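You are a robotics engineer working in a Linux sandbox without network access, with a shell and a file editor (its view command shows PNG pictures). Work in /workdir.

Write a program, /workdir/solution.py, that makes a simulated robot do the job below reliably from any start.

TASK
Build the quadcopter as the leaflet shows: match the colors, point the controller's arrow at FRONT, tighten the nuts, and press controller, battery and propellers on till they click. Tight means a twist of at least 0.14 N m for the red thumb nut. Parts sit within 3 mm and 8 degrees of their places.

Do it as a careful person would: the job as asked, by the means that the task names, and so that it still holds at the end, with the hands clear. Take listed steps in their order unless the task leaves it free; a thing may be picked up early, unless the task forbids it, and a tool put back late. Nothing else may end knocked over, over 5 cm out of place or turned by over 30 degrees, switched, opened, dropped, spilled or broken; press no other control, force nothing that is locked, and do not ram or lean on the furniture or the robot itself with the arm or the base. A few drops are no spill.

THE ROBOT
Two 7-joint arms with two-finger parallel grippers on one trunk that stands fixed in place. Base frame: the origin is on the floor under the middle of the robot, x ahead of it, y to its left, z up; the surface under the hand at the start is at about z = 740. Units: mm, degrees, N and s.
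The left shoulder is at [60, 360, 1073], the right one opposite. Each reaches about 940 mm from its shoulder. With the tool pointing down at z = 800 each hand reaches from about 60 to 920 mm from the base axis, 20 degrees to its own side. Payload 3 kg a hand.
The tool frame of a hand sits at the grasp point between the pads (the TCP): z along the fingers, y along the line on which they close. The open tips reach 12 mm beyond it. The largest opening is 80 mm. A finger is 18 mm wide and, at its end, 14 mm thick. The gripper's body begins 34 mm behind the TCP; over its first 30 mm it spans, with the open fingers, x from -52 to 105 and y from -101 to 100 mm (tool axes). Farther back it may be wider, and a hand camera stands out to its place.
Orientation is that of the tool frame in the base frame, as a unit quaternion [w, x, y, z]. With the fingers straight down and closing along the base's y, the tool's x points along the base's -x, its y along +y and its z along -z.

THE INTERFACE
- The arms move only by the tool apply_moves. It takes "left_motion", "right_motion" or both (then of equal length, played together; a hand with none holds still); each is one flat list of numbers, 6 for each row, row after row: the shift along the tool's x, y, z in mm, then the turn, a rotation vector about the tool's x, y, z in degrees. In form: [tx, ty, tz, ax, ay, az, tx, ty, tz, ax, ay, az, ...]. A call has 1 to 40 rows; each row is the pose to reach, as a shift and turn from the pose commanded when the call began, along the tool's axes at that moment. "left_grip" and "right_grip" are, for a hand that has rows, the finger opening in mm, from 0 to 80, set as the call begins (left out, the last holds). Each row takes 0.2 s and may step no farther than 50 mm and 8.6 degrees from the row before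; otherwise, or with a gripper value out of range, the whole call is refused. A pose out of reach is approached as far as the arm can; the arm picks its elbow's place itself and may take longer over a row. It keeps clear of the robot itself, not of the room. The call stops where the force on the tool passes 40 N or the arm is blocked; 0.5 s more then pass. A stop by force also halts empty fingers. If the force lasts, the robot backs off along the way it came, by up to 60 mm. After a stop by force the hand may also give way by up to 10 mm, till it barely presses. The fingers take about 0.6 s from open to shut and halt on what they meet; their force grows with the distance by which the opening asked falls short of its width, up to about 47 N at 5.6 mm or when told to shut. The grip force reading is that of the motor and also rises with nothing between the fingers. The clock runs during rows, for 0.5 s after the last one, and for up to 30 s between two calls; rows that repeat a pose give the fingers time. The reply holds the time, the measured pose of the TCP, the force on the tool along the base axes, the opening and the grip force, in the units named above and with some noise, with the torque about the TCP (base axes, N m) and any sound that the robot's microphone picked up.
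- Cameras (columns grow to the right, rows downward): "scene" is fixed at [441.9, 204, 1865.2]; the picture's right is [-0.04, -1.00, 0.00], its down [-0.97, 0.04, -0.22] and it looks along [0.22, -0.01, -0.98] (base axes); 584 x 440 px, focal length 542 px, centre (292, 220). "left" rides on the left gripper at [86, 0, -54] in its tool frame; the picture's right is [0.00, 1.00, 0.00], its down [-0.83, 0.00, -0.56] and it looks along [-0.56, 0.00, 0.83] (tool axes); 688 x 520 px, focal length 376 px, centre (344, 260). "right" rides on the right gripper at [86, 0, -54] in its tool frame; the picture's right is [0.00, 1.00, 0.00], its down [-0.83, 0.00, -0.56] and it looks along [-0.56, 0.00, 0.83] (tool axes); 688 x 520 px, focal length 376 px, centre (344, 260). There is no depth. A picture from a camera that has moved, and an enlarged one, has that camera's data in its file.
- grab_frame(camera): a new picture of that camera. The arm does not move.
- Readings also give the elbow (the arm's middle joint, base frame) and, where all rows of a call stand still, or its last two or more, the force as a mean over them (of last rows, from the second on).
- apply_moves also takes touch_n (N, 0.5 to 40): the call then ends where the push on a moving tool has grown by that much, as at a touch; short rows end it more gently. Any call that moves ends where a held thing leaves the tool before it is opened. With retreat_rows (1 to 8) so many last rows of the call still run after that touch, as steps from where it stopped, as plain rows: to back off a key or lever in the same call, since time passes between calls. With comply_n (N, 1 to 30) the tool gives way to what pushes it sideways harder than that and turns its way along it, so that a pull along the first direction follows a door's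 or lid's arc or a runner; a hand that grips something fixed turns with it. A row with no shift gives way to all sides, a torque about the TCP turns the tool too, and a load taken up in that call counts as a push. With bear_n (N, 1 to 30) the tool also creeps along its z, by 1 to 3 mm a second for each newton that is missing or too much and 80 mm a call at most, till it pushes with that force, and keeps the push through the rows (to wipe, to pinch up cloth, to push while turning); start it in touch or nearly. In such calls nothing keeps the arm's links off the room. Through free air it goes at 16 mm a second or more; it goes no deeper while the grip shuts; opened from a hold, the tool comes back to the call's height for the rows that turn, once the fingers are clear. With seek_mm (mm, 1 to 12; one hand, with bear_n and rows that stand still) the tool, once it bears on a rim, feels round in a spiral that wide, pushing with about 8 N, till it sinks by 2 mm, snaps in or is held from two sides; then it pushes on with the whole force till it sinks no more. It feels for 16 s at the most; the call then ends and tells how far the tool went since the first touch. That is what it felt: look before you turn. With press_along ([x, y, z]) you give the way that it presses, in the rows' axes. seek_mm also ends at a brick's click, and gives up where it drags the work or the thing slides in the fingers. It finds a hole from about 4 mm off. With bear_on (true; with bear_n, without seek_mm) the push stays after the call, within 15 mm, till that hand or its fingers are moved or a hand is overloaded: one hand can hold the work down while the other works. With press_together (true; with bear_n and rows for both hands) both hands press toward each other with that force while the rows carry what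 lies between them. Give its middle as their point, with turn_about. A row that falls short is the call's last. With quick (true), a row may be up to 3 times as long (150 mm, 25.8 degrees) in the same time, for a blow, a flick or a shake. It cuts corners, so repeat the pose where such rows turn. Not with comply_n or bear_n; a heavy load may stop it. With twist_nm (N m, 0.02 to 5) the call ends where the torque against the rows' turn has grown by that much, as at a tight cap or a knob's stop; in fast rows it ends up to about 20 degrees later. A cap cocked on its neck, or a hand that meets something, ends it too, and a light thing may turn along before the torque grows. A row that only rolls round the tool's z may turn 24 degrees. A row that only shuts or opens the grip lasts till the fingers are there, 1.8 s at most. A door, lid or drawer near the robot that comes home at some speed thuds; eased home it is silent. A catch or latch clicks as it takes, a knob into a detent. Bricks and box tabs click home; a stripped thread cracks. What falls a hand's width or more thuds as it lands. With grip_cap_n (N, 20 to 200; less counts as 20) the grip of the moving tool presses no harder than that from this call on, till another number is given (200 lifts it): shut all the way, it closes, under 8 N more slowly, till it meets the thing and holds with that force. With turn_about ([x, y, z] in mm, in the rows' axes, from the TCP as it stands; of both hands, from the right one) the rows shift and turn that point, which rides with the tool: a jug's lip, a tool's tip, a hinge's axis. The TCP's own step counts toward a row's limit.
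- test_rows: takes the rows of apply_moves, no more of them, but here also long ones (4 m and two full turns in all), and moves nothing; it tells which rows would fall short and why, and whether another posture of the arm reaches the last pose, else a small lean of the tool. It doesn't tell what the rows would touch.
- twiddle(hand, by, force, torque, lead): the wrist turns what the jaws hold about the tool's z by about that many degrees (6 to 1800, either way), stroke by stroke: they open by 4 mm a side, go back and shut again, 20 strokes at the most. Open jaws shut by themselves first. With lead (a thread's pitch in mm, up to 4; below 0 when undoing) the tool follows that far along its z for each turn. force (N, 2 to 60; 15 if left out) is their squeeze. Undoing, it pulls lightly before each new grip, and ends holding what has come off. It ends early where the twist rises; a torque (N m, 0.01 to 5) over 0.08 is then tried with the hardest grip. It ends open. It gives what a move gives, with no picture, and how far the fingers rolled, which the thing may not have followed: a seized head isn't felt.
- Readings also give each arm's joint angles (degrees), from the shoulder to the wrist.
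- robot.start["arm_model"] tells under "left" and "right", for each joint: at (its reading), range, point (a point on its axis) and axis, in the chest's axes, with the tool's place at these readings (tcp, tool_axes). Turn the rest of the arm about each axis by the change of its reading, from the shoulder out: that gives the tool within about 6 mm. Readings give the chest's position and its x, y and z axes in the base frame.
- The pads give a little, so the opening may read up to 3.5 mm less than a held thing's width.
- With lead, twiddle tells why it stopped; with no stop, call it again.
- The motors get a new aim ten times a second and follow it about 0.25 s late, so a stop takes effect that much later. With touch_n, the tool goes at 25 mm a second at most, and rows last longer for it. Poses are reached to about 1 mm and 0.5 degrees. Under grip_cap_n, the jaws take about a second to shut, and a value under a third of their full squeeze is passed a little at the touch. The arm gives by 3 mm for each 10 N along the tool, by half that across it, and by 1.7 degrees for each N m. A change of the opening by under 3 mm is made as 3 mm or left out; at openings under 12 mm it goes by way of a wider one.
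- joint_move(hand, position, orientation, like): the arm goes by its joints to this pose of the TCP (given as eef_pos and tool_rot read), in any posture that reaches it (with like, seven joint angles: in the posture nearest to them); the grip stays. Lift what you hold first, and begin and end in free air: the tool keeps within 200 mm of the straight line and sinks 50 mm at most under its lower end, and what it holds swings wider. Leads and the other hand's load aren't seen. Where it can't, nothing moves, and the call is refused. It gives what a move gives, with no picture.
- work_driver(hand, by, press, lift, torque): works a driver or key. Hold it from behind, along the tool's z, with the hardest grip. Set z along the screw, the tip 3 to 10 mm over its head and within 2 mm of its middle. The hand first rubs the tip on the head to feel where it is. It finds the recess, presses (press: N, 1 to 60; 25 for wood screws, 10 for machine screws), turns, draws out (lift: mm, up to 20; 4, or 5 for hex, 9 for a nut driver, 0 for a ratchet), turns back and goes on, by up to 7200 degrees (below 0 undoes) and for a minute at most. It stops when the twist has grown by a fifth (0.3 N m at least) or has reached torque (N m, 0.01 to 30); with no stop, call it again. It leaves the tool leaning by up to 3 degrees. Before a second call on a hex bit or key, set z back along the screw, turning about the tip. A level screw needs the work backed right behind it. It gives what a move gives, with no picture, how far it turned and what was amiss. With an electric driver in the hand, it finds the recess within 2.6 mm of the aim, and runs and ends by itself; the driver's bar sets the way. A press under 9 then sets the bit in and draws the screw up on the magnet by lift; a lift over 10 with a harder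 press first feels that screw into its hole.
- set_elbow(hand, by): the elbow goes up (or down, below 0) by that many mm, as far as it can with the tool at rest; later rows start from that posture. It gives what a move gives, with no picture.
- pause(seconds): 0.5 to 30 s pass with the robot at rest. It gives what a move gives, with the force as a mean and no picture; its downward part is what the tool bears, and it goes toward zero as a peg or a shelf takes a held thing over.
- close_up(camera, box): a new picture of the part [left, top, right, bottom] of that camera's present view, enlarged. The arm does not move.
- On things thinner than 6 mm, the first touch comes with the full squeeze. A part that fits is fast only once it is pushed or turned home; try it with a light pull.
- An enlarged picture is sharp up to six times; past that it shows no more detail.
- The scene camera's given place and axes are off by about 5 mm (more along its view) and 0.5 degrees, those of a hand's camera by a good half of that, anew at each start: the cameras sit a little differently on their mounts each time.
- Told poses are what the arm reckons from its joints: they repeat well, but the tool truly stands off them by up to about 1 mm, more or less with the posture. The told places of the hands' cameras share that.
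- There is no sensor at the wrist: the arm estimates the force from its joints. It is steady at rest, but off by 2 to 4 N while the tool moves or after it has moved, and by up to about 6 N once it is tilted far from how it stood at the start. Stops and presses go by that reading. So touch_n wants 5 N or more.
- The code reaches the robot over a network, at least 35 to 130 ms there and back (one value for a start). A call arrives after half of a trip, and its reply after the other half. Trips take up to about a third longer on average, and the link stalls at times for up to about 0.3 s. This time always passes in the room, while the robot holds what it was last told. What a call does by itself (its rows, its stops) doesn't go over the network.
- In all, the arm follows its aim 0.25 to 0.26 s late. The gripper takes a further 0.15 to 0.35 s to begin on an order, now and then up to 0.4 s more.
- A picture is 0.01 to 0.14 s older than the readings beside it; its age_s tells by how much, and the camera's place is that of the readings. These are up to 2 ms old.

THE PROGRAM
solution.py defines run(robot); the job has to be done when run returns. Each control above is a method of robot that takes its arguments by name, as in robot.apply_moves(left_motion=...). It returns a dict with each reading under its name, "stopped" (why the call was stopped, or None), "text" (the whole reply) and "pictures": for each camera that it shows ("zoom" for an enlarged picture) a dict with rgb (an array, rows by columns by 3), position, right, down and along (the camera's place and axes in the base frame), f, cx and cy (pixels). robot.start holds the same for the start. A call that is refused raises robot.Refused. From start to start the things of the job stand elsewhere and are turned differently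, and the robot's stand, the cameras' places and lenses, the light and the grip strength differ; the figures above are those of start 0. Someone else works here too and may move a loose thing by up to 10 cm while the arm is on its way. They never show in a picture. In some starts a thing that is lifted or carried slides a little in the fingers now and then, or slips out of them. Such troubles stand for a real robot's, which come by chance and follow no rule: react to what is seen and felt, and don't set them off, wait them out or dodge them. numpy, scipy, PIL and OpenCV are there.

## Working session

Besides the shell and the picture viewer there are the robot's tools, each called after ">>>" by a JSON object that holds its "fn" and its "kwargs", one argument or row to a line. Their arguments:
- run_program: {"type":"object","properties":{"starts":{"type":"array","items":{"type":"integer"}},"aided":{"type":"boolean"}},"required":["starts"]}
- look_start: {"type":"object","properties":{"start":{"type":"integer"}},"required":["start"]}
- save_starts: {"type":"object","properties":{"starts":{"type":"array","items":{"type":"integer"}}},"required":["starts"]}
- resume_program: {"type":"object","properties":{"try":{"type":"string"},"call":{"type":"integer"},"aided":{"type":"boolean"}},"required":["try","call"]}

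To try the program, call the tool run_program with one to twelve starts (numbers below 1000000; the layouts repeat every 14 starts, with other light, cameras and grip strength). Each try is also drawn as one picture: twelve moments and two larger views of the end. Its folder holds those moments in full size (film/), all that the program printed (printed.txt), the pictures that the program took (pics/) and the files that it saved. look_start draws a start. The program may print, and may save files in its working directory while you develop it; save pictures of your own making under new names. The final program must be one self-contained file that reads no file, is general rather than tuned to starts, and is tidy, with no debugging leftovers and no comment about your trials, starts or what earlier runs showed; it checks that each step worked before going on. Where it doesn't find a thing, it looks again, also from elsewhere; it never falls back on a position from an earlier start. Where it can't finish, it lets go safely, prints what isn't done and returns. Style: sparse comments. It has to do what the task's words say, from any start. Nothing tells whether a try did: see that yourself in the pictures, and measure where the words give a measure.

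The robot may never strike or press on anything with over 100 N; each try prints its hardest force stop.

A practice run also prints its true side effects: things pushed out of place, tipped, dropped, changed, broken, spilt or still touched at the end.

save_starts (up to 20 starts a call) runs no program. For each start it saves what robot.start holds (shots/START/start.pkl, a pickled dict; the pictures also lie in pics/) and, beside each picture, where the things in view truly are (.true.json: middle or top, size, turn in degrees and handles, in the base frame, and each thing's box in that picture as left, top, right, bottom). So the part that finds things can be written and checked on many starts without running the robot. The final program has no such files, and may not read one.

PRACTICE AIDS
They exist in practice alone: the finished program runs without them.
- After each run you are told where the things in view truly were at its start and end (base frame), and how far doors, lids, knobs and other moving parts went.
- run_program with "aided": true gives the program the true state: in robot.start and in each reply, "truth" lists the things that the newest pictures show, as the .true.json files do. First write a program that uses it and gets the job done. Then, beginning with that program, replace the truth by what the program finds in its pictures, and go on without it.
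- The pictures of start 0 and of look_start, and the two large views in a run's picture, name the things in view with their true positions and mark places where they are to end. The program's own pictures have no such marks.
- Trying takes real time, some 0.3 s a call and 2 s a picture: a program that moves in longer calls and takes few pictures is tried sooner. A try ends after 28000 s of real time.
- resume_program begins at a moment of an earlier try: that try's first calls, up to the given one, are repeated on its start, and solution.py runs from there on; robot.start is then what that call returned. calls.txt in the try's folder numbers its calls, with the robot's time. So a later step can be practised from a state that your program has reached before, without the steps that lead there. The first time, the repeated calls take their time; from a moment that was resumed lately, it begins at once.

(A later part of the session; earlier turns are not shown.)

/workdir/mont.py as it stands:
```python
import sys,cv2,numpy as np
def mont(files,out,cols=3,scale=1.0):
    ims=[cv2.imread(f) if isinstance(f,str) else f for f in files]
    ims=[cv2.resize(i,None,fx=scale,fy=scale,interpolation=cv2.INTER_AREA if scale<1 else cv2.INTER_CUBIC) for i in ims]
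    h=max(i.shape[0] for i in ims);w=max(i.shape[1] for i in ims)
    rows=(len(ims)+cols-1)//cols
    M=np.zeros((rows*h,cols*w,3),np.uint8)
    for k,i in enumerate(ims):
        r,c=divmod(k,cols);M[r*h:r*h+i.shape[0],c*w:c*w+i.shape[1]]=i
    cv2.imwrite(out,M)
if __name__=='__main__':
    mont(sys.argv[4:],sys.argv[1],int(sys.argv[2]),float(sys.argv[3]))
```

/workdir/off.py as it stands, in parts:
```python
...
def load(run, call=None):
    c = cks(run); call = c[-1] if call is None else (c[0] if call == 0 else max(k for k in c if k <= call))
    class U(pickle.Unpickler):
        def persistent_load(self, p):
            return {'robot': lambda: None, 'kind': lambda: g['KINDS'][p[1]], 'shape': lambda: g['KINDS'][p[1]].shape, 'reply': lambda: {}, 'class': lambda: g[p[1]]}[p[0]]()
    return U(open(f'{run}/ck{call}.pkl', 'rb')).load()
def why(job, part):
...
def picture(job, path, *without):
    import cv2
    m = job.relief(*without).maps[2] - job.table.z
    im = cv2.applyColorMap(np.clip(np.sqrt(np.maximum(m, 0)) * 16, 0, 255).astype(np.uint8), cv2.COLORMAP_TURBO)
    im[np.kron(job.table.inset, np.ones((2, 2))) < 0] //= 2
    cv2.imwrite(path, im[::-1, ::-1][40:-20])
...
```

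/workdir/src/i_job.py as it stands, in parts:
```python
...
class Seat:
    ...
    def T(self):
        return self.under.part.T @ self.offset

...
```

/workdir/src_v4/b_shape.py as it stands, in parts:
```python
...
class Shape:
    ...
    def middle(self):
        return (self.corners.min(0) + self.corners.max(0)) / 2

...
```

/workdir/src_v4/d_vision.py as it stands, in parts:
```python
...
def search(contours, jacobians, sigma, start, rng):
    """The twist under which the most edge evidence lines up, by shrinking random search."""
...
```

```bash
cd /workdir && cat src/e_detect.py
```

```text
def find_mount(views, width):
    """The camera's pose in the tool frame, from views of its own fingers."""
    for view in views:
        view.T, view.blockers = NOMINAL_MOUNT, []
    fingers = Body(finger_lines(width), np.eye(4))
    freedom = Freedom([3, 3, 6, 0.25, 0.25, 0.25], [(view, NOMINAL_MOUNT) for view in views])
    for reach in (12, 3):
        contours = fit([fingers], views, [freedom], reach=reach)
    return views[0].T, agreement(contours)


def find_tint(views):
    """Gains that turn the commonest pale colour, the table's, into grey."""
    rgb = np.concatenate([cv2.blur(view.rgb, (3, 3))[::3, ::3].reshape(-1, 3) for view in views])
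    rgb = rgb[rgb.min(1) > 60]
    chroma = np.log(rgb[:, 1:2] / rgb)
    middle = np.zeros(3)
    for radius in (0.3, 0.2, 0.1, 0.06, 0.04):
        middle = np.median(chroma[np.abs(chroma - middle).max(1) < radius], axis=0)
    return np.exp(middle)


def loosen(body, shift, lean, yaw=None, rise=None):
    """The freedom of a body about its middle, in base axes."""
    return Freedom([shift, shift, shift if rise is None else rise, lean, lean, lean if yaw is None else yaw],
                   [(body, pose(body.middle))])


def nearest(views, P, count=3):
    """Views from different places that show a point largest."""
    shown = [v for v in views if v.pick(~v.blocked, P)]
    shown.sort(key=lambda v: np.linalg.norm(P - v.eye) ** 2 / v.f * (3 - 2 * v.inside(v.project(P), 40)))
    return [v for i, v in enumerate(shown) if all(np.linalg.norm(v.eye - w.eye) > 10 for w in shown[:i])][:count]


def showing(normal, colour, sight):
    """How well surfaces show their colours: steep sides lie in shade or, if of metal, mirror the ground."""
    return np.maximum((normal * sight).sum(-1), 0) * ramp(normal[..., 2], np.where(colour == METAL, 0.5, -0.5), 0.7)


class Finder:
    """Finds parts as patches of their colours in several views, leaving out what is known already."""

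    def __init__(self, views, table, known):
        self.views, self.table, self.known = views, table, []
        self.taken = {view: view.blocked.copy() for view in views}
        self.rng = np.random.default_rng(0)
        for body in known:
            self.accept(body)

    def accept(self, body):
        self.known.append(body)
        for view in self.views:
            self.taken[view] |= view.cover([(body.shape, body.T)], 2)

    def seeds(self, kind):
        """Views with the pixels of patches that may be such a part, the nearest first."""
        area = np.sum(kind.shape.skin[2] == kind.colour) * 10
        least, most = {DECK: (1000, 20000), SPACER: (40, 800)}.get(kind, (0.04 * area, 1.5 * area))
        seeds = []
        for view in self.views:
            mask = (view.map(kind.colour) > 0.5) & ~self.taken[view]
            if kind.colour == METAL:
                mask = cv2.morphologyEx(mask.astype(np.uint8), cv2.MORPH_OPEN, view.square(4.5))
            labels, _ = ndimage.label(mask)
            for i, box in enumerate(ndimage.find_objects(labels)):
                uv = np.argwhere(labels[box] == i + 1)[:, ::-1] + [box[1].start, box[0].start]
                P = view.ground(uv.mean(0), self.table.z + 15)
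                far = np.linalg.norm(P - view.eye) / view.f
                compact = np.ptp(uv, axis=0).max() * far < 2 * np.ptp(kind.shape.corners, axis=0).max()
                if least < len(uv) * far ** 2 < most and compact and self.table.depth(P) > (0 if kind is SPACER else -40):
                    seeds.append((far * (2 - view.inside(uv, 3).all()), view, uv, P))
        return [seed[1:] for seed in sorted(seeds, key=lambda seed: seed[0])]

    def gain(self, view, colour):
        like = view.map(colour) if colour == METAL else cv2.dilate(view.map(colour), view.square(1.5))
        return cv2.GaussianBlur(np.where(self.taken[view], -0.05, like - 0.4).astype(np.float32), (0, 0), 1)

    def scorer(self, skin, views):
        """A function that tells how much of the right colours poses cover."""
        P, normal, colour = (a[:220] for a in skin)
        colours, layer = np.unique(np.where(np.isin(colour, (BLACK, GREY, HOLE)), METAL, colour), return_inverse=True)
        gains = [np.array([self.gain(view, c) for c in colours]) for view in views]

        def score(R, t):
            points, normals, total = P @ R.transpose(0, 2, 1) + t[:, None], normal @ R.transpose(0, 2, 1), 0
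            for view, gain in zip(views, gains):
                uv = view.project(points)
                i = np.clip(np.rint(uv), 0, view.size - 1).astype(int)
                facing = showing(normals, colour, unit(view.eye - t)[:, None])
                total += (gain[layer, i[..., 1], i[..., 0]] * facing * view.inside(uv)).mean(1) / len(views)
            low = points[..., 2].min(1) - self.table.z
            return total - 0.003 * np.maximum(-2 - low, 0) - 0.0003 * np.maximum(low - 12, 0)
        return score

    def guesses(self, kind, view, uv, views):
        """The best poses of different attitudes for a patch."""
        rng, score, n = self.rng, self.scorer(kind.shape.skin, views), 1500
        rest = rng.integers(len(kind.rests), size=n)
        R = Rotation.from_rotvec(rng.uniform(0, 2 * np.pi, (n, 1)) * Z).as_matrix() @ np.array(kind.rests)[rest]
        P, _, colour = kind.shape.skin
        P = P[(colour == kind.colour) | (kind.colour == METAL)]
        anchor = np.where(rng.random((n, 1)) < 0.5, P[rng.integers(len(P), size=n)], P.mean(0))
        pixel = np.where(np.all(anchor == P.mean(0), 1)[:, None], uv.mean(0), uv[rng.integers(len(uv), size=n)])
        anchor = np.einsum("nij,nj->ni", R, anchor)
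        z = self.table.z + rng.choice([0, 8, 24], n, p=[0.45, 0.45, 0.1]) - (R[:, 2] @ kind.shape.corners.T).min(1)
        t = view.ground(pixel, (z + anchor[:, 2])[:, None]) - anchor
        first, found = score(R, t), []
        stride = min(5, np.ptp(kind.shape.corners, axis=0).max() / 6)
        for due in [*range(len(kind.rests)), 0, 1, 1, -1]:
            k = (first + 0.5 * (rest == due)).argmax()
            group = np.flatnonzero(alike(kind, R, R[k]) & ((rest == 0) == (rest[k] == 0)) & (first > -1))
            if not len(group):
                break
            top = group[np.argsort(-first[group])[:8]]
            first[group] = -1
            Rk, tk, lean = R[top], t[top], np.radians(kind.wobble) * (rest[k] > 0)
            for spread in (1, 0.8, 0.6, 0.4, 0.3, 0.2):
                i = rng.integers(len(Rk), size=100)
                spin = Rotation.from_rotvec(rng.normal(size=(100, 3)) * spread * [lean, lean, 0.15]).as_matrix()
                arm = Rk[i] @ P.mean(0)
                shift = rng.normal(size=(100, 3)) * spread * stride + arm - np.einsum("nij,nj->ni", spin, arm)
                Rk, tk = np.r_[Rk, spin @ Rk[i]], np.r_[tk, tk[i] + shift]
                value = score(Rk, tk)
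                top = np.argsort(-value)[:8]
                Rk, tk = Rk[top], tk[top]
            found.append((value.max(), 0.65 if rest[k] > 1 else 0.5, pose(tk[0], Rk[0])))
        best = max(value for value, *_ in found)
        return [T for value, share, T in found if value > max(0.015, share * best)]

    def near(self, body):
        return [b for b in self.known if np.linalg.norm(b.middle - body.middle) < 130]

    def find(self, kind, count):
        found, doubtful, tried = [], [], []
        for view, uv, P in self.seeds(kind) if count else []:
            if self.taken[view][uv[:, 1], uv[:, 0]].mean() > 0.5 or sum(n for Q, n in tried if np.linalg.norm(P - Q) < 25) > 1:
                continue
            views = nearest(self.views, P)
            bodies = [Body(kind.shape, T, kind) for T in (self.guesses(kind, view, uv, views) if views else [])]
            if bodies:
                best = max(bodies, key=lambda b: refine(b, views, self.near(b), self.table))
                best = best_turn(best, views, self.near(best), self.table)
                note('   ', kind.name, best.middle.round(), [(round(tilt(b.T)), round(float(b.quality), 2)) for b in bodies + [best]])
                if best.quality > SURE[kind is SPACER]:
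                    found.append(best)
                    self.accept(best)
                else:
                    doubtful.append(best)
                    tried.append((P, 1 + (best.quality < 0.15)))
            if len(found) == count:
                break
        for body in sorted(doubtful, key=lambda b: -b.quality):
            apart = not any(b.shape.encloses(apply(inverse(b.T), body.cloud[::4]), 1).mean() > 0.15 for b in self.near(body))
            if len(found) < count and body.quality > LIKELY[kind is SPACER] and apart:
                found.append(body)
                self.accept(body)
        return found

    def follow(self, bodies):
        """The shift and turn on the table that brings a group of bodies onto their colours."""
        centre = pose(bodies[0].T[:3, 3])
        skins = [(apply(inverse(centre) @ b.T, b.shape.skin[0]), b.shape.skin[1] @ b.T[:3, :3].T, b.shape.skin[2]) for b in bodies]
        P, normal, colour = map(np.concatenate, zip(*skins))
        chance = np.where(colour < WHITE, 1, 0.2) * (normal[:, 2] > -0.5)
        i = self.rng.choice(len(P), 220, p=chance / chance.sum())
        score, best = self.scorer((P[i], normal[i], colour[i]), self.views), np.zeros((1, 3))
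        for spread, n in [(1, 5000), (0.3, 1000), (0.1, 500), (0.04, 300), (0.02, 300)]:
            D = np.r_[best, best[self.rng.integers(len(best), size=n)] + spread * self.rng.uniform(-1, 1, (n, 3)) * [120, 120, 45]]
            R = Rotation.from_rotvec(np.radians(D[:, 2:]) * Z).as_matrix()
            best = D[np.argsort(-score(R, centre[:3, 3] + D * [1, 1, 0]))[:10]]
        return centre @ flat(*best[0, :2], 0, best[0, 2]) @ inverse(centre)


def alike(kind, R, R0):
    """Whether orientations are much the same for this kind of part."""
    up, ahead = R[:, :, 2] @ R0[:, 2], R[:, :, 0] @ R0[:, 0]
    up, ahead = np.abs(up) if kind is SPACER else up, np.abs(ahead) if kind.period == 180 else ahead
    return (up > 0.85) & ((ahead > 0.85) | (kind.period < 90))


def best_turn(body, views, others, table):
    """Square parts look much alike after quarter turns, and a nut in any attitude: the turn that fits best."""
    choices = [(body.shape, a) for a in {CONTROLLER: (90, 180, 270), DECK: (90,), PLATE: (180,)}.get(body.kind, ())]
    if body.kind is PLATE:
        mirrored = plate_shape(*body.shape.patches[::-1])
        choices += [(mirrored, 90), (mirrored, 270)]
    twins = [Body(shape, body.T @ flat(yaw=a), body.kind) for shape, a in choices]
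    if body.kind is NUT and body.quality < SURE[0]:
        twins = [Body(body.shape, pose(body.middle, turn(Z, a) @ R) @ pose(-body.shape.middle), NUT)
                 for R in NUT.rests[1:3] for a in range(0, 360, 30)]
    for twin in twins:
        refine(twin, views, others, table, 4)
    return max([body] + twins, key=lambda b: b.quality + 0.2 * colour_match(b, views, others, [WHITE]))


SURE, LIKELY = (0.62, 0.72), (0.42, 0.55)


def refine(body, views, others, table, reach=6.0):
    """Fits a loose part as it rests on the table or a board, and rates the fit."""
    upright, resting = tilt(body.T) < 0.5, False
    places = [view.T for view in views]
    for share in (1, 0.35):
        shift, lean = share * reach / 2, share * reach * 1.3
        if share < 1:
            gap = table.gap(body)
            sight = unit(np.mean([view.eye for view in views], axis=0) - body.middle)
            resting = abs(gap) < 5 + 5 * upright
            body.T = shifted(body.T, -gap * resting * sight / max(sight[2], 0.5))
        freedoms = [loosen(body, shift, 0.05 if upright else lean * body.kind.wobble / 6, lean, 0.4 if resting else shift)]
        freedoms += [Freedom([0.5, 0.5, 0, 0, 0, 0], [(view, view.T)]) for view in views[1:] if share < 1]
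        contours = fit([body], views, freedoms, others, max(reach * share, 2.1))
    match = colour_match(body, views, others, [METAL] if body.kind is SPACER else range(ORANGE, BLACK))
    body.quality = agreement(contours) * np.sqrt(match) + 0.05 * upright - 0.05 * (not resting)
    if body.kind is SPACER and not upright:
        gleam = [np.percentile(view.pick(view.rgb[..., 2], body.cloud), 95) for view in views]
        body.quality += 0.3 * ramp(np.mean(gleam), 160, 200) - 0.15
        if abs(tilt(body.T) - 90) < 6:
            body.T = pose(body.middle, turn(Z, heading(body.T[:, 2])) @ turn(Y, 90)) @ pose(-body.shape.middle)
    for view, T in zip(views, places):
        view.T = T
    return body.quality


def colour_match(body, views, others, colours):
    """The share of a body's visible coloured surface that shows its colour."""
    P, normal, colour = (a[np.isin(body.shape.skin[2], colours)][:400] for a in body.shape.skin)
    P, normal = apply(body.T, P), normal @ body.T[:3, :3].T
    scene, match, total = [(b.shape, b.T) for b in [body] + others], 1e-6, 1e-6
    for view in views:
        rays, span = unit(P - view.eye), np.linalg.norm(P - view.eye, axis=1)
        seen = view.inside(view.project(P)) & (cast(view.eye, rays, scene + view.blockers)[0] > span - 0.5)
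        weight = seen * showing(normal, colour, -rays)
        for c in set(colour[seen]):
            match += view.pick(view.map(c), P) @ (weight * (colour == c))
            total += weight[colour == c].sum()
    return match / total


class Table:
    """The table's outline, the boards on it and the heights of whatever else stands there."""

    CELL, ORIGIN, CELLS = 3.0, np.array([400.0, -840.0]), (260, 600)

    def __init__(self, views, z):
        self.z = z
        self.xy = (self.ORIGIN + self.CELL * grid(*map(np.arange, self.CELLS))).reshape(*self.CELLS, 2)
        bare, wood = self.votes(views, TABLE, 0) > 0.4, self.votes(views, WOOD, 8) > 0.5
        labels, _ = ndimage.label(ndimage.binary_opening(bare, np.ones((5, 5))))
        sizes = np.bincount(labels.ravel())
        hull = cv2.convexHull(np.argwhere((labels > 0) & (sizes[labels] > 4000))[:, ::-1].astype(np.int32))
        top = cv2.fillConvexPoly(np.zeros(self.CELLS, np.uint8), hull, 1) > 0
        self.inset = (ndimage.distance_transform_edt(top) - ndimage.distance_transform_edt(~top)) * self.CELL
        self.boards = []
        labels, _ = ndimage.label(ndimage.binary_closing(ndimage.binary_opening(wood & top, np.ones((3, 3))), np.ones((9, 9))))
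        for i in np.flatnonzero(np.bincount(labels.ravel())[1:] > 3000) + 1:
            centre, _, yaw = cv2.minAreaRect(self.xy[labels == i].astype(np.float32))
            self.boards.append(self.board(views, flat(*centre, z, wrap(yaw, 90))))
        self.heights = np.full(self.CELLS, z)

    def votes(self, views, colour, height):
        P = np.dstack([self.xy, np.full(self.CELLS, self.z + height)])
        seen = sum(v.pick(~v.blocked, P) * 1.0 for v in views)
        return sum(v.pick(v.map(colour) * ~v.blocked, P) for v in views) / np.maximum(seen, 1)

    @staticmethod
    def board(views, T):
        board = Body(board_shape(True), T)
        views = nearest(views, T[:3, 3])
        for reach in (8, 3):
            contours = fit([board], views, [loosen(board, reach / 2, 0.1, reach / 4, 0.5)], reach=reach)
        rail = np.concatenate([c.agree[c.P[:, 2] > T[2, 3] + 28] for c in contours])
        board.shape = board_shape(rail.mean() > 0.65)
        return board

    def calibrate(self, views):
        """Finds the table's height and the cameras' small turns on their mounts from the boards' edges."""
        hands = {view.hand: Freedom([0.3] * 6, [(v, v.tool) for v in views if v.hand is view.hand]) for view in views}
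        level = Freedom([0, 0, 3, 0, 0, 0], [(board, np.eye(4)) for board in self.boards])
        for reach in (5, 2) * bool(self.boards):
            fit(self.boards, views, [level, *hands.values()] + [loosen(b, 2, 0.02, 0.5, 0.1) for b in self.boards], reach=reach)
            self.z = np.mean([board.T[2, 3] for board in self.boards])
        for hand, freedom in hands.items():
            hand.mount = twist(freedom.total) @ hand.mount

    def chart(self, views, parts):
        """Whatever is neither table, board nor part counts as a steep hill, as far as no view looks past it."""
        known = [(body.shape, body.T) for body in parts + self.boards]
        P = np.dstack([self.xy, np.full(self.CELLS, self.z)])
        plain = [(np.ptp(np.log(cv2.GaussianBlur(v.rgb, (0, 0), 2) + 10), axis=2) < 0.055) & ~v.blocked for v in views]
        untold = [~(view.cover(known, 6) | view.blocked) for view in views]
        seen = sum(view.pick(mask, P) * 1.0 for view, mask in zip(views, untold))
        bare = sum(view.pick(mask & grey, P) * 1.0 for view, mask, grey in zip(views, untold, plain))
        hidden = ~np.any([view.inside(view.project(P)) for view in views], axis=0) & (self.xy[..., 0] > 900)
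        odd = ndimage.binary_opening((self.inset > 6) & (bare < 0.4 * seen) | hidden, np.ones((4, 4)))
        odd = ndimage.binary_closing(np.pad(odd, 9, "edge"), np.ones((9, 9)))[9:-9, 9:-9]
        hill = np.minimum(3 * self.CELL * ndimage.distance_transform_edt(odd), 260)
        for height in range(250, 0, -10):
            clear = sum(view.pick(grey, P[odd] + height * Z) * 1 for view, grey in zip(views, plain)) > 1
            hill[odd] = np.where(clear, np.minimum(hill[odd], height), hill[odd])
        self.heights = self.z + ndimage.grey_closing(hill, 5)

    def floor(self, P, grow=0.0):
        """The height of the table or the board under points."""
        height = np.full(P.shape[:-1], self.z)
        for board in self.boards:
            height[np.abs(apply(inverse(board.T), P)[..., :2]).max(-1) < 129.4 + grow] = self.z + 8
        return height

    def gap(self, body):
        """How far a body floats over the table and the boards."""
        P = body.cloud
        return min((P[:, 2] - self.floor(P, -2)).min(), (P[:, 2] - self.floor(P, 2)).min(), key=abs)

    def cell(self, P):
        i = np.clip(np.rint((P[..., :2] - self.ORIGIN) / self.CELL), 0, np.subtract(self.CELLS, 1)).astype(int)
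        return i[..., 0], i[..., 1]

    def depth(self, P):
        """How far points lie inside the table's outline."""
        return self.inset[self.cell(P)]
```

```bash
cd /workdir && cat src/c_models.py; python3 mont.py v/a.png 1 0.6 runs/028_start74/s1197_survey.jpg runs/028_start80/s0613_survey.jpg
```

```text
POST, PIN, MOTOR = 45.0, 24.0, 115.0
CORNERS = (45, 135, 225, 315)


def around(radius, degrees):
    return radius * turn(Z, degrees)[:2, 0]


def plate_shape(front_left, front_right):
    """FRONT is along x."""
    s = Shape()
    s.patches = front_left, front_right
    s.prism(rounded(43.7, 43.7, 11.5), 19.8, 24, BLACK)
    for a in CORNERS:
        s.rod(*around(POST, a), 0, 19.8, 6.9, BLACK, rims=(0,))
        s.rod(*around(POST, a), 24, 63.5, 2.85, METAL, rims=(0,))
        s.rod(*around(POST, a), 63.5, 64.9, 2.85, METAL, 2, rims=(1,))
        s.rod(*around(PIN, a), 24, 29.8, 1.9, METAL)
        s.prism([(13.9, -12.1), (50, -12.1), (55.8, 0), (50, 12.1), (13.9, 12.1)], 24, 24,
                s.patches[a // 90 % 2], flat(yaw=a))
    s.box(-7.9, 7.9, -7.9, 7.9, 24, 32.2, BLACK)
    s.box(-4.85, 4.85, -4.85, 4.85, 32.2, 38.3, GREY)
    s.prism([(24, -5.6), (32.3, 0), (24, 5.6)], 24, 24, WHITE)
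    return s


def arm_shape(colour):
    """The motor's axis is z and the bar runs along -x."""
    s = Shape()
    s.box(-98.8, -13, -8.9, 8.9, 24.1, 31.9, colour)
    s.rod(0, 0, 0.3, 24.1, 5.85, colour, rims=(0,))
    s.rod(0, 0, 24.1, 31.9, 15.9, colour)
    s.rod(0, 0, 31.9, 34.6, 13.8, BLACK, rims=(0,))
    s.rod(0, 0, 34.6, 36.7, 13.8, METAL)
    s.rod(0, 0, 36.7, 48.3, 13.8, BLACK, rims=())
    s.rod(0, 0, 48.3, 49.9, 13.8, BLACK, 12.4)
    s.rod(0, 0, 49.9, 58, 2.45, METAL, rims=(0,))
    s.rod(0, 0, 58, 58.9, 2.45, METAL, 1.7, rims=(1,))
    for z in (24.05, 31.9):
        s.rod(POST - MOTOR, 0, z, z, 3.5, HOLE)
        s.rod(PIN - MOTOR, 0, z, z, 2.55, HOLE)
    return s


def controller_shape():
    """The arrow points along x."""
    s = Shape()
    s.box(-19.7, 19.7, -19.7, 19.7, 0.1, 11.9, GREEN)
    s.prism([(1.3, -13.1), (16.7, 0), (1.3, 13.1)], 11.9, 11.9, WHITE)
    s.box(-15.2, 1.3, -4.5, 4.5, 11.9, 11.9, WHITE)
    return s


def spacer_shape():
    s = Shape()
    s.rod(0, 0, 0.2, 19.7, 6.45, METAL)
    for z in (0.15, 19.7):
        s.rod(0, 0, z, z, 3.35, HOLE)
    return s


def deck_shape():
    """The bay is long along x."""
    s = Shape()
    s.box(-41.8, 41.8, -41.8, 41.8, 0.1, 3, BLACK)
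    for a in CORNERS:
        s.rod(*around(POST, a), 3, 3, 3.5, HOLE)
    for a in (0, 180):
        s.box(-38.2, 38.2, 17.4, 20.3, 3, 11.9, GREY, flat(yaw=a))
        s.box(35.3, 38.2, -17.4, 17.4, 3, 11.9, GREY, flat(yaw=a))
    return s


def nut_shape():
    s = Shape()
    s.rod(0, 0, 0.1, 8.5, 7.35, RED, rims=(0,))
    s.rod(0, 0, 8.5, 19.9, 10.75, RED)
    for z in (0.05, 19.9):
        s.rod(0, 0, z, z, 3.25, HOLE)
    return s


def battery_shape():
    s = Shape()
    s.box(-34.75, 34.75, -16.8, 16.8, 0.1, 23, YELLOW)
    return s


def propeller_shape(colour):
    """The blades lie along x."""
    s = Shape()
    s.rod(0, 0, 0.1, 13.3, 6.85, colour, rims=(0,))
    s.rod(0, 0, 13.3, 16.9, 6.85, colour, 4.9, rims=(1,))
    side = [(6.5, 2.8), (12, 4.2), (20, 5.9), (30, 6.3), (40, 5.5), (47, 3.8), (50.9, 1)]
    outline = [(x, -y) for x, y in side] + side[::-1]
    for a in (0, 180):
        s.prism(outline, -0.3, 0.3, colour, flat(0, 0, 4.2, a) @ pose(R=turn(X, -18 if colour == ORANGE else 18)))
    return s


def board_shape(rack):
    s = Shape()
    s.prism(rounded(129.4, 129.4, 9), 0, 8, WOOD)
    for x, y in [(-70, 102 - 44 * i) if rack else (70, 87 - 58 * i) for i in range(4)]:
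        s.rod(x, y, 8, 17, 2.7, WOOD, rims=())
    if rack:
        s.box(4.5, 15.5, -114.5, 114.5, 8, 32, WOOD)
    return s


class Kind:
    """A sort of part: its telling colour, how many there are, its ways to rest besides upright and the turn that leaves it alike."""

    def __init__(self, name, shape, colour, count, rests, period=360, wobble=6):
        self.name, self.shape, self.colour, self.count, self.period = name, shape, colour, count, period
        self.wobble, self.rests = wobble, [turn(Y, pitch) @ turn(X, roll) for roll, pitch in [(0, 0)] + rests]


COLOUR_NAMES = {BLUE: "blue", ORANGE: "orange"}
ARM_RESTS = [(0, -14), (97, -4), (-97, -4), (125, -10), (-125, -10), (70, -8), (-70, -8), (180, -15)]
PLATE = Kind("plate", plate_shape(BLUE, ORANGE), BLUE, 1, [])
ARMS = {c: Kind(f"{name} arm", arm_shape(c), c, 2, ARM_RESTS) for c, name in COLOUR_NAMES.items()}
CONTROLLER = Kind("controller", controller_shape(), GREEN, 1, [(9, 0), (90, 0), (-90, 0), (0, 90), (0, -90), (180, 0)])
SPACER = Kind("spacer", spacer_shape(), METAL, 4, [(90, 0)], 15, 1)
DECK = Kind("deck", deck_shape(), METAL, 1, [(6, 0)], 180)
NUT = Kind("nut", nut_shape(), RED, 4, [(90, 0), (68, 0), (180, 0)], 15, 1)
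BATTERY = Kind("battery", battery_shape(), YELLOW, 1, [(9, 0), (90, 0)], 180)
PROPELLERS = {c: Kind(f"{name} propeller", propeller_shape(c), c, 2, [(90, 0), (180, 7)], 180)
              for c, name in COLOUR_NAMES.items()}
KINDS = [PLATE, *ARMS.values(), CONTROLLER, BATTERY, NUT, *PROPELLERS.values(), DECK, SPACER]

FINGER_LINES = np.array([
    [8.45, 0, -4.59, 8.61, 8.36, -4.75], [-8.87, 0.12, -4.69, -8.89, 7.69, -4.89], [8.48, 9.42, 9.48, 8.55, 9.37, -4.25],
    [8.34, 14.26, 9.09, 8.56, 14.31, -4.27], [7.63, 0, 10.98, 7.67, 13.52, 11.24], [8.5, 7.96, -5.17, -8.5, 7.98, -5.14],
    [-9.29, 7.93, -5.06, -10.03, 13.42, -14.71], [8.65, 15.56, -5.07, 9.39, 20.44, -13.52],
    [-9.06, -0.06, 1.78, -9.06, 0.01, -4.06]]).reshape(-1, 2, 3)
NOMINAL_MOUNT = twist(np.array([86, 0, -54, -26.8, -26.8, 87.07]))


def finger_lines(width):
    """The fingers' edges that their own camera sees."""
    s = Shape()
    for side in (1, -1):
        for a, b in (FINGER_LINES + Y * width / 2) * (1, side, 1):
            s.line(a, b, 1.0)
    return s


def gripper_boxes(width):
    """Boxes (x0, x1, y0, y1, z0, z1) round the gripper, in the tool frame; the first six are the fingers."""
    w = width / 2
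    fingers = [(-9, 9, w, w + 14.5, -5, 12), (-10, 10, w + 7, w + 22, -16, -5), (-11, 11, w + 12, w + 28, -34, -16)]
    fingers += [(x0, x1, -y1, -y0, z0, z1) for x0, x1, y0, y1, z0, z1 in fingers]
    return np.array(fingers + [
        (-16, 16, -98, 98, -44, -34), (-23, 23, -103, 103, -100, -44), (-53, -28, -17, 17, -86, -44),
        (74, 105, -17, 17, -80, -48), (23, 80, -8, 8, -100, -64), (-46, 46, -46, 46, -200, -94)], float)


@functools.lru_cache(maxsize=None)
def gripper_shape(width):
    s = Shape()
    for box in gripper_boxes(width):
        s.box(*box, ROBOT, edges=False)
    return s
```

View /workdir/v/a.png

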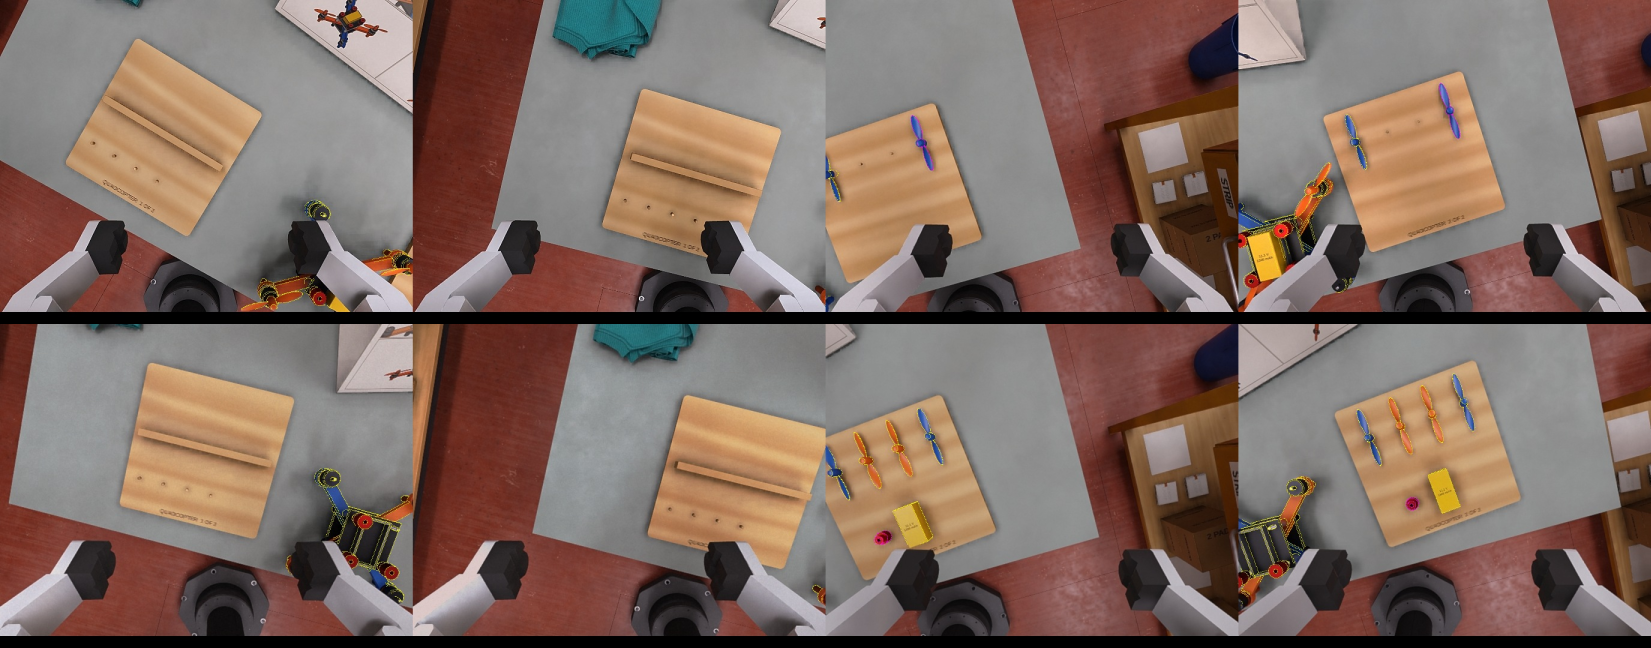

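```bash
cd /workdir && cat > t37.py <<'E'
import off, numpy as np
g = off.g
for run, call in [('runs/028_start80', 617), ('runs/028_start74', 1166), ('runs/028_start74', 200)]:
    job = off.load(run, call)
    print(run, [(b.kind.name, b.middle.round(), round(g['tilt'](b.T)), round(float(b.quality), 2), b.examined) for b in job.loose])
    print('plate', job.plate.T[:3, 3])
    for b in job.loose:
        if g['tilt'](b.T) > 150: print(b.kind.name); off.why(job, b)
    off.picture(job, f'v/r{call}.png')
E
python3 t37.py; grep -n "survey\|examine" runs/028_start74/dev.txt | cut -c1-200 | head -20; python3 mont.py v/b.png 1 1.3 v/r617.png
```

```text
runs/028_start80 [('battery', array([ 699., -327.,  758.]), 0, 0.79, False), ('blue propeller', array([ 821., -226.,  755.]), 0, 0.89, False), ('blue propeller', array([ 836., -399.,  755.]), 0, 0.88, False), ('orange propeller', array([ 826., -284.,  756.]), 0, 0.74, False), ('orange propeller', array([ 831., -341.,  755.]), 0, 0.7, False), ('nut', array([ 690., -266.,  757.]), 179, 0.68, False)]
plate [688.89 -17.19 738.7 ]
nut
   w21.5 n12096 reach 7132 (best 66) jaw 844 palm 5406 r&j 680 r&p 4202 all 668; best jaw in reach 2.8
runs/028_start74 [('blue propeller', array([ 783., -145.,  744.]), 177, 0.72, False), ('blue propeller', array([ 791., -319.,  744.]), 179, 0.76, False)]
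plate [645.63  10.21 739.07]
blue propeller
   w13.7 n834 reach 380 (best 34) jaw 0 palm 218 r&j 0 r&p 40 all 0; best jaw in reach -6.0
blue propeller
   w13.7 n834 reach 266 (best 35) jaw 0 palm 440 r&j 0 r&p 214 all 0; best jaw in reach -4.2
runs/028_start74 [('blue arm', array([580., 521., 758.]), 98, 0.8, False), ('controller', array([633., 293., 754.]), 0, 0.76, False), ('battery', array([ 657., -241.,  759.]), 0, 0.82, False), ('nut', array([ 686., -297.,  758.]), 0, 0.77, False), ('nut', array([ 704., -343.,  758.]), 0, 0.79, False), ('nut', array([ 635., -349.,  758.]), 0, 0.75, False), ('nut', array([ 633., -297.,  758.]), 0, 0.47, False), ('blue propeller', array([ 791., -319.,  756.]), 0, 0.91, False), ('blue propeller', array([ 783., -145.,  745.]), 180, 0.79, False), ('orange propeller', array([ 788., -261.,  756.]), 0, 0.82, False), ('orange propeller', array([ 786., -202.,  744.]), 179, 0.66, False), ('deck', array([ 653., -158.,  754.]), 0, 0.95, False), ('spacer', array([696., 543., 750.]), 0, 0.95, False), ('spacer', array([799., 554., 750.]), 0, 0.95, False), ('spacer', array([833., 549., 750.]), 0, 0.92, False), ('spacer', array([675., 469., 758.]), 0, 0.97, False), ('orange arm', array([603., 140., 759.]), 14, 0.0, False)]
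plate [641.26  14.95 740.76]
blue propeller
   w13.7 n834 reach 364 (best 34) jaw 0 palm 356 r&j 0 r&p 174 all 0; best jaw in reach -3.4
orange propeller
   w13.7 n832 reach 348 (best 36) jaw 0 palm 400 r&j 0 r&p 224 all 0; best jaw in reach -4.4
3:[30 33s 210 c46] survey [('blue arm', 0.8, 98), ('nut', 0.47, 0), ('blue pro', 0.79, 180), ('orange p', 0.66, 179)] []
4:[39 83s 247 c49] examine plate [694. 147. 773.] [(array([693., 144., 773.]), 0.93, 0)]
11:[64 125s 298 c53] examine plate [640.  15. 773.] [(array([640.,  14., 773.]), 0.94, 0)]
43:[152 289s 554 c84] examine orange arm [604. 141. 760.] [(array([603., 140., 760.]), 0.74, 15)]
54:[228 446s 736 c101] examine blue arm [585. 515. 755.] [(array([579., 517., 759.]), 0.81, 98)]
55:[228 446s 737 c101] survey [('blue pro', 0.77, 179), ('orange p', 0.67, 179), ('controll', 0.61, 0), ('blue arm', 0.81, 98)] []
75:[298 574s 902 c112] examine blue arm [607. 598. 754.] [(array([608., 597., 754.]), 0.81, 97)]
82:[325 630s 966 c120] examine blue arm [674. 634. 760.] [(array([674., 632., 760.]), 0.67, 14)]
95:[366 695s 1057 c124] examine controller [632. 293. 754.] [(array([633., 289., 754.]), 0.57, 0)]
115:[438 793s 1210 c155] survey [('blue pro', 0.72, 177), ('nut', 0.61, 0), ('nut', 0.6, 0), ('nut', 0.52, 178), ('blue pro', 0.76, 179), ('orange p', 0.55, 0)] []
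176:[596 1044s 1531 c174] examine nut [ 704. -343.  758.] [(array([ 704., -344.,  758.]), 0.72, 0)]
177:[603 1056s 1545 c175] examine nut [ 632. -300.  758.] [(array([ 632., -300.,  758.]), 0.69, 0)]
178:[610 1068s 1557 c176] examine nut [ 633. -350.  759.] [(array([ 634., -350.,  758.]), 0.69, 0)]
370:[1104 1909s 4771 c212] examine orange propeller [ 785. -203.  757.] [(array([ 786., -204.,  756.]), 0.8, 0)]
401:[1197 2040s 5010 c223] survey [('blue pro', 0.77, 180), ('blue pro', 0.77, 179)] []
404:[1231 2102s 5071 c226] survey [('blue pro', 0.76, 179), ('blue pro', 0.78, 179)] []
407:[1265 2154s 5126 c230] survey [('blue pro', 0.78, 180), ('blue pro', 0.77, 180)] []
410:[1296 2195s 5174 c236] survey [('blue pro', 0.77, 180), ('blue pro', 0.61, 0)] []
411:[1304 2216s 5192 c236] examine blue propeller [ 782. -145.  757.] [(array([ 782., -146.,  756.]), 0.92, 0)]
428:[1370 2321s 5344 c243] survey [('blue pro', 0.78, 179)] []
```

```bash
cd /workdir && sed -n 62,86p runs/028_start73/dev.txt | cut -c1-250; echo; sed -n 44,50p runs/028_start74/dev.txt | cut -c1-250; echo; sed -n 326,334p runs/028_start77/dev.txt | cut -c1-250; grep -E "^ *(236|300) " runs/028_start73/calls.txt | cut -c1-300; grep -E "left_motion" runs/028_start77/trace.txt | awk '$1<903' | tail -2 | cut -c1-250
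```

```text
[204 359s 665 c98]    said ['left hand out of reach, approached as far as the arm can: row 1']
[206 359s 666 c98]   holds 0.7 [-0.1 -0.2  0.  -0.3  0.1 -0.2]
[208 363s 671 c98]   put 1.0 [0.2 0.8 2.3] 14
[217 377s 687 c99] examine orange arm [602. 141. 759.] [(array([602., 142., 759.]), 0.65, 14)]
[218 379s 689 c99] plan orange arm right 1.2 True [602. 142. 759.] 14 17.8 tilts 7 8
[225 391s 699 c100]   pick orange arm 0.72 [ 0.9 -0.6 -0.5 -0.1  0.3  0. ]
[228 396s 703 c100]   grip 17.2 17.8 [-0.5 -0.  -0.  -0.1  0.1  0.2]
[230 398s 706 c100]   holds 0.7 [ 0.2  0.2  0.5  0.  -0.4  0.3]
[237 418s 734 c100] TROUBLE the right hand was stopped: it fell short
[240 420s 738 c100]   holds 0.71 [-0.1 -0.1  0.  -0.1  0.1 -0.1]
[246 433s 757 c100]   holds 0.7 [-0.1 -0.1 -0.1 -0.   0.1 -0.1]
[248 438s 764 c100]   put 0.9 [-1.1  0.   1.4] 14
[282 498s 828 c102]   reg [0.77, 0.77] [] [-0.3 -0.8  0.8 -0.  -0.1  0.2]
[282 498s 832 c105] survey [] []
[283 504s 836 c105] plan orange arm right 2.3 True [601. 142. 759.] 14 17.8 tilts 14 0
[287 507s 840 c106]   pick orange arm 0.72 [-0.2  0.7  0.4  0.2  0.1 -0. ]
[290 513s 846 c106]   grip 17.2 17.8 [-0.6  0.6 -0.1 -0.2 -0.4 -0. ]
[292 514s 849 c106]   holds 0.76 [-0.2  0.2  0.2  0.1  0.   0.2]
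[301 540s 892 c106] TROUBLE the right hand was stopped: it fell short
[304 542s 896 c106]   holds 0.63 [ 0.1  0.1  0.   0.2 -0.  -0.1]
[311 558s 919 c106]   holds 0.77 [-0.1 -0.  -0.  -0.   0.1 -0. ]
[313 562s 926 c106]   put 1.1 [0.4 0.2 2.2] 14
[321 576s 937 c106] TROUBLE the right hand was stopped: it fell short
[348 607s 972 c108]   reg [0.78, 0.72] [] [-0.7  1.2 -0.5  0.1  0.  -0. ]
[348 607s 976 c111] survey [] []

[153 292s 557 c84] plan orange arm right 1.1 True [603. 140. 760.] 15 17.8 tilts 15 0
[159 305s 568 c85]    said ['left hand out of reach, approached as far as the arm can: row 1']
[161 305s 569 c85]   pick orange arm 0.78 [-0.1  1.1 -1.2  0.2  0.8 -0.1]
[164 312s 574 c85]   grip 17.2 17.8 [-0.1  0.   0.4  0.1 -0.1 -0.1]
[166 313s 577 c85]   holds 0.71 [ 1.  -0.2 -0.1  0.1 -0.7 -0.2]
[174 334s 608 c85] TROUBLE the right hand was stopped: it fell short
[177 336s 611 c85]   holds 0.7 [ 0.  -0.2 -0.  -0.1  0.  -0. ]

[888 1492s 3861 c173]   turn 2130 282 -0.09 1 20.9 [-1.7  3.8 -0.3] [-0.9 -3.6  3. ]
[890 1494s 3870 c173]   drift 0.66 [ 0.6 -0.6  0. ] [0.1 0.8 0. ] 23.9
[899 1502s 3907 c173]    twist [0.34 0.24 0.23 0.24 0.15 0.   0.21 0.27]
[899 1502s 3907 c173]   turn 2130 282 -0.09 2 20.8 [-2.1  3.4 -2.7] [-1.2 -2.7  3.4]
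[901 1505s 3921 c173]    said ['left hand out of reach, approached as far as the arm can: row 5 (row 5: the arm would meet the other arm; short by 5.0 mm and 0.0 degrees)']
[902 1505s 3924 c173]    said ['left hand out of reach, approached as far as the arm can: row 1 (row 1: the arm would meet the other arm; short by 6.0 mm and 0.0 degrees)']
[903 1506s 3928 c173] TROUBLE the right hand was stopped: it fell short
[906 1509s 3938 c173]    said ['left hand out of reach, approached as far as the arm can: row 1 (row 1: the arm would meet the other arm; short by 11.0 mm and 0.0 degrees)']
[907 1510s 3941 c173]    said ['left hand out of reach, approached as far as the arm can: row 1 (row 1: the arm would meet the other arm; short by 11.0 mm and 0.0 degrees)']
236 416.5 s apply_moves
300 539.1 s apply_moves
838 1401.2 apply_moves {'left_motion': '12rows', 'touch_n': 7.0} -> [729.9, 61.5, 786.8] yaw -138.8 lean [-14.6  17.1] w 37.8 F [0.5, 1.1, 2.3] q [12, 64, 12, 60, 8, 68, -124] 
839 1402.3 apply_moves {'left_motion': '1rows', 'left_grip': 0.0} -> [730.1, 61.8, 787.2] yaw -138.8 lean [-14.3  17.4] w 26.9 F [0.2, 0.4, 2.0] q [12, 64, 12, 60, 8, 69, -124] 
```

```bash
cd /workdir && grep -h "drift" runs/028_*/dev.txt | awk '{print}' | python3 -c "
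import sys,re,numpy as np
d={}
for l in sys.stdin:
    m=re.search(r'drift (\S+) \[(.*?)\] \[(.*?)\] (\S+)',l)
    d.setdefault(round(float(m[4])),[]).append([float(m[1])]+[float(v) for v in m[3].split()])
for k,v in d.items():
    v=np.array(v); n=np.hypot(v[:,1],v[:,2])
    print(k,len(v),'q',np.percentile(v[:,0],[5,50]).round(2),'mean',v[:,1:3].mean(0).round(2),'norm pct',np.percentile(n,[50,75,90,97,100]).round(1))
"; sed -n 296,325p runs/028_start73/dev.txt | cut -c1-200; echo; sed -n 280,304p runs/028_start83/dev.txt | cut -c1-200
```

```text
12 143 q [0.59 0.67] mean [-0.32  0.09] norm pct [0.7 1.  1.4 1.8 2.5]
24 119 q [0.59 0.67] mean [-0.27 -0.18] norm pct [0.6 0.9 1.4 1.7 9.1]
[877 1448s 3346 c158]   drift 0.71 [-0.1 -0.4 -0. ] [ 0.4 -0.  -0. ] 11.899999999999999
[878 1454s 3379 c158]   turn 1410 282 0.18 0 21.0 [ 1.8  1.4 -0.6] [-1.7  0.8  0.3]
[880 1460s 3407 c158]   drift 0.69 [-0.1 -0.5 -0. ] [ 0.5 -0.   0. ] 11.899999999999999
[881 1467s 3442 c158]   turn 1692 282 0.18 0 20.8 [ 1.5 -0.9  0.8] [-1.2  1.3  0.4]
[883 1473s 3467 c158]   drift 0.73 [-0.2 -0.5 -0. ] [ 0.6  0.  -0. ] 11.899999999999999
[884 1480s 3501 c158]   turn 1974 282 0.18 0 20.6 [-2.2  1.6  2.5] [-0.5 -2.   0.1]
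[886 1486s 3533 c158]   drift 0.7 [ 0.1 -0.8 -0. ] [ 0.7 -0.3  0. ] 11.899999999999999
[887 1490s 3566 c158]   turn 2130 282 0.18 0 21.2 [ 3.3 -1.9 -3.2] [-2.4  1.5  0.4]
[889 1495s 3589 c158]   drift 0.72 [0.8 0.3 0. ] [-0.5 -0.7  0. ] 11.899999999999999
[898 1503s 3626 c158]    twist [0.31 0.27 0.32 0.42 0.54 0.61 0.42 0.31]
[898 1503s 3626 c158]   turn 2130 282 0.18 1 20.8 [ 1.4 -1.7 -0.7] [-3.5  1.1  2.3]
[900 1505s 3639 c158]   drift 0.72 [-0.1 -0.8 -0. ] [ 0.8 -0.2  0. ] 11.899999999999999
[909 1513s 3674 c158]    twist [0.21 0.35 0.43 0.32 0.34 0.25 0.51 0.5 ]
[909 1513s 3674 c158]   turn 2130 282 0.18 2 21.0 [ 0.6 -2.9  0. ] [-3.6  1.2  2.1]
[918 1526s 3717 c159] brace right -2.0 [ True] [[  0.24   0.67  -0.71]
 [538.91 -67.06 788.19]]
[922 1531s 3726 c159]   reg [0.7] [] [ 0.6 -0.6  0.1 -0.1  0.1  0.1]
[925 1537s 3733 c159]   grip 26.8 27.6 [ 0.  -0.2 -0.5  0.3 -0.2  0.2]
[930 1544s 3761 c160]   reg [0.74] [0.76] [-0.   0.5 -0.2  0.  -0.2 -0. ]
[938 1550s 3789 c160]    twist [0.33 0.23 0.21 0.25 0.33 0.36 0.55 0.32]
[941 1560s 3837 c160]   turn 282 282 0.32 0 20.8 [ 3.  -1.  -3.3] [-1.7  0.6  3. ]
[943 1564s 3854 c160]   drift 0.63 [-0.3  0.9 -0. ] [-0.8  0.5 -0. ] 23.9
[944 1568s 3873 c160]   turn 564 282 0.32 0 21.2 [0.9 0.8 3.1] [ 0.1 -0.3  2.7]
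[946 1572s 3894 c160]   drift 0.63 [ 0.2 -0.6 -0. ] [ 0.5 -0.4  0. ] 23.9
[947 1575s 3913 c160]    said ['stopped in row 8 (left hand): the held thing left the tool; the commanded pose is now the measured one']
[947 1575s 3913 c160] TROUBLE the left hand was stopped: stopped in row 8 (left hand): the held thing left the tool; the commanded pose is now the measured one
[982 1636s 3979 c161] follow 0 [-2.6  0.9 -0.   0.  -0.   1.1] 0.22
[982 1636s 3979 c162] follow 1 [-10.9   7.8   0.3   0.    0.1   6.6] 0.7
[982 1636s 3980 c163]   reg [0.7, 0.7] [] [-10.9   7.9   0.3   0.    0.2   6.7]
[982 1636s 3982 c164] survey [] []

[758 1263s 3351 c137]    twist [0.42 0.28 0.25 0.11 0.64 0.33 0.16 0.22]
[758 1263s 3351 c137]   turn 2130 282 0.05 2 20.7 [-0.4  2.9  1.7] [ 3.7  0.4 -0.7]
[767 1277s 3406 c137] brace right -2.1 [ True] [[  0.21   0.68  -0.71]
 [552.64 -69.72 787.9 ]]
[771 1283s 3412 c138]   reg [0.78] [] [ 0.9  0.2 -0.3 -0.2  0.2 -0.2]
[774 1289s 3420 c138]   grip 26.6 27.6 [ 0.1  0.  -0.6 -0.1  0.3  0.3]
[779 1296s 3450 c138]   reg [0.77] [0.73] [-0.2  0.1  0.5  0.2  0.1  0.3]
[787 1303s 3477 c138]    twist [0.09 0.12 0.15 0.15 0.04 0.17 0.21 0.17]
[790 1312s 3531 c138]   turn 282 282 0.14 0 21.1 [ 1.2 -0.5  0.2] [-0.4  2.7 -1.9]
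[792 1317s 3552 c138]   drift 0.61 [ 0.4 -0.5 -0. ] [ 0.4 -0.5 -0. ] 23.9
[793 1320s 3574 c138]   turn 564 282 0.14 0 21.0 [ 1.1 -1.6 -0.1] [-1.1  1.6 -0.3]
[795 1324s 3592 c139]   drift 0.59 [-0.2 -0.1  0. ] [0.1 0.1 0. ] 23.9
[796 1328s 3615 c139]   turn 846 282 0.14 0 20.8 [ 1.   0.7 -0.3] [-3.7  1.  -0.9]
[798 1332s 3634 c139]   drift 0.6 [-0.1 -0.  -0. ] [ 0.   0.1 -0. ] 23.9
[799 1336s 3658 c139]   turn 1128 282 0.14 0 21.0 [ 2.  -1.8 -1.9] [-2.3  0.2  0.7]
[801 1340s 3673 c139]   drift 0.63 [-0.4 -0.6 -0. ] [0.7 0.2 0. ] 23.9
[802 1345s 3702 c139]   turn 1410 282 0.14 0 20.8 [-0.7  0.4 -0.5] [ 0.9  0.7 -0.9]
[804 1348s 3727 c139]   drift 0.66 [ 1.5 -0.4  0. ] [-0.1 -1.6 -0. ] 23.9
[805 1352s 3747 c139]   turn 1692 282 0.14 0 21.0 [-2.9 -1.   3.8] [ 0.  -0.2 -1.3]
[807 1357s 3774 c139]   drift 0.59 [ 0.3 -1.6 -0. ] [ 1.5 -0.8  0. ] 23.9
[808 1360s 3792 c139]    said ['stopped in row 7 (left hand): the held thing left the tool; the commanded pose is now the measured one']
[808 1360s 3792 c139] TROUBLE the left hand was stopped: stopped in row 7 (left hand): the held thing left the tool; the commanded pose is now the measured one
[818 1375s 3823 c139]    said ['left hand out of reach, approached as far as the arm can: row 1']
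[844 1423s 3865 c140] follow 0 [-3.3  1.8 -0.1  0.  -0.1 -0.2] 0.22
[844 1423s 3866 c141] follow 1 [-11.1   8.5   0.4   0.1  -0.1   5. ] 0.76
```

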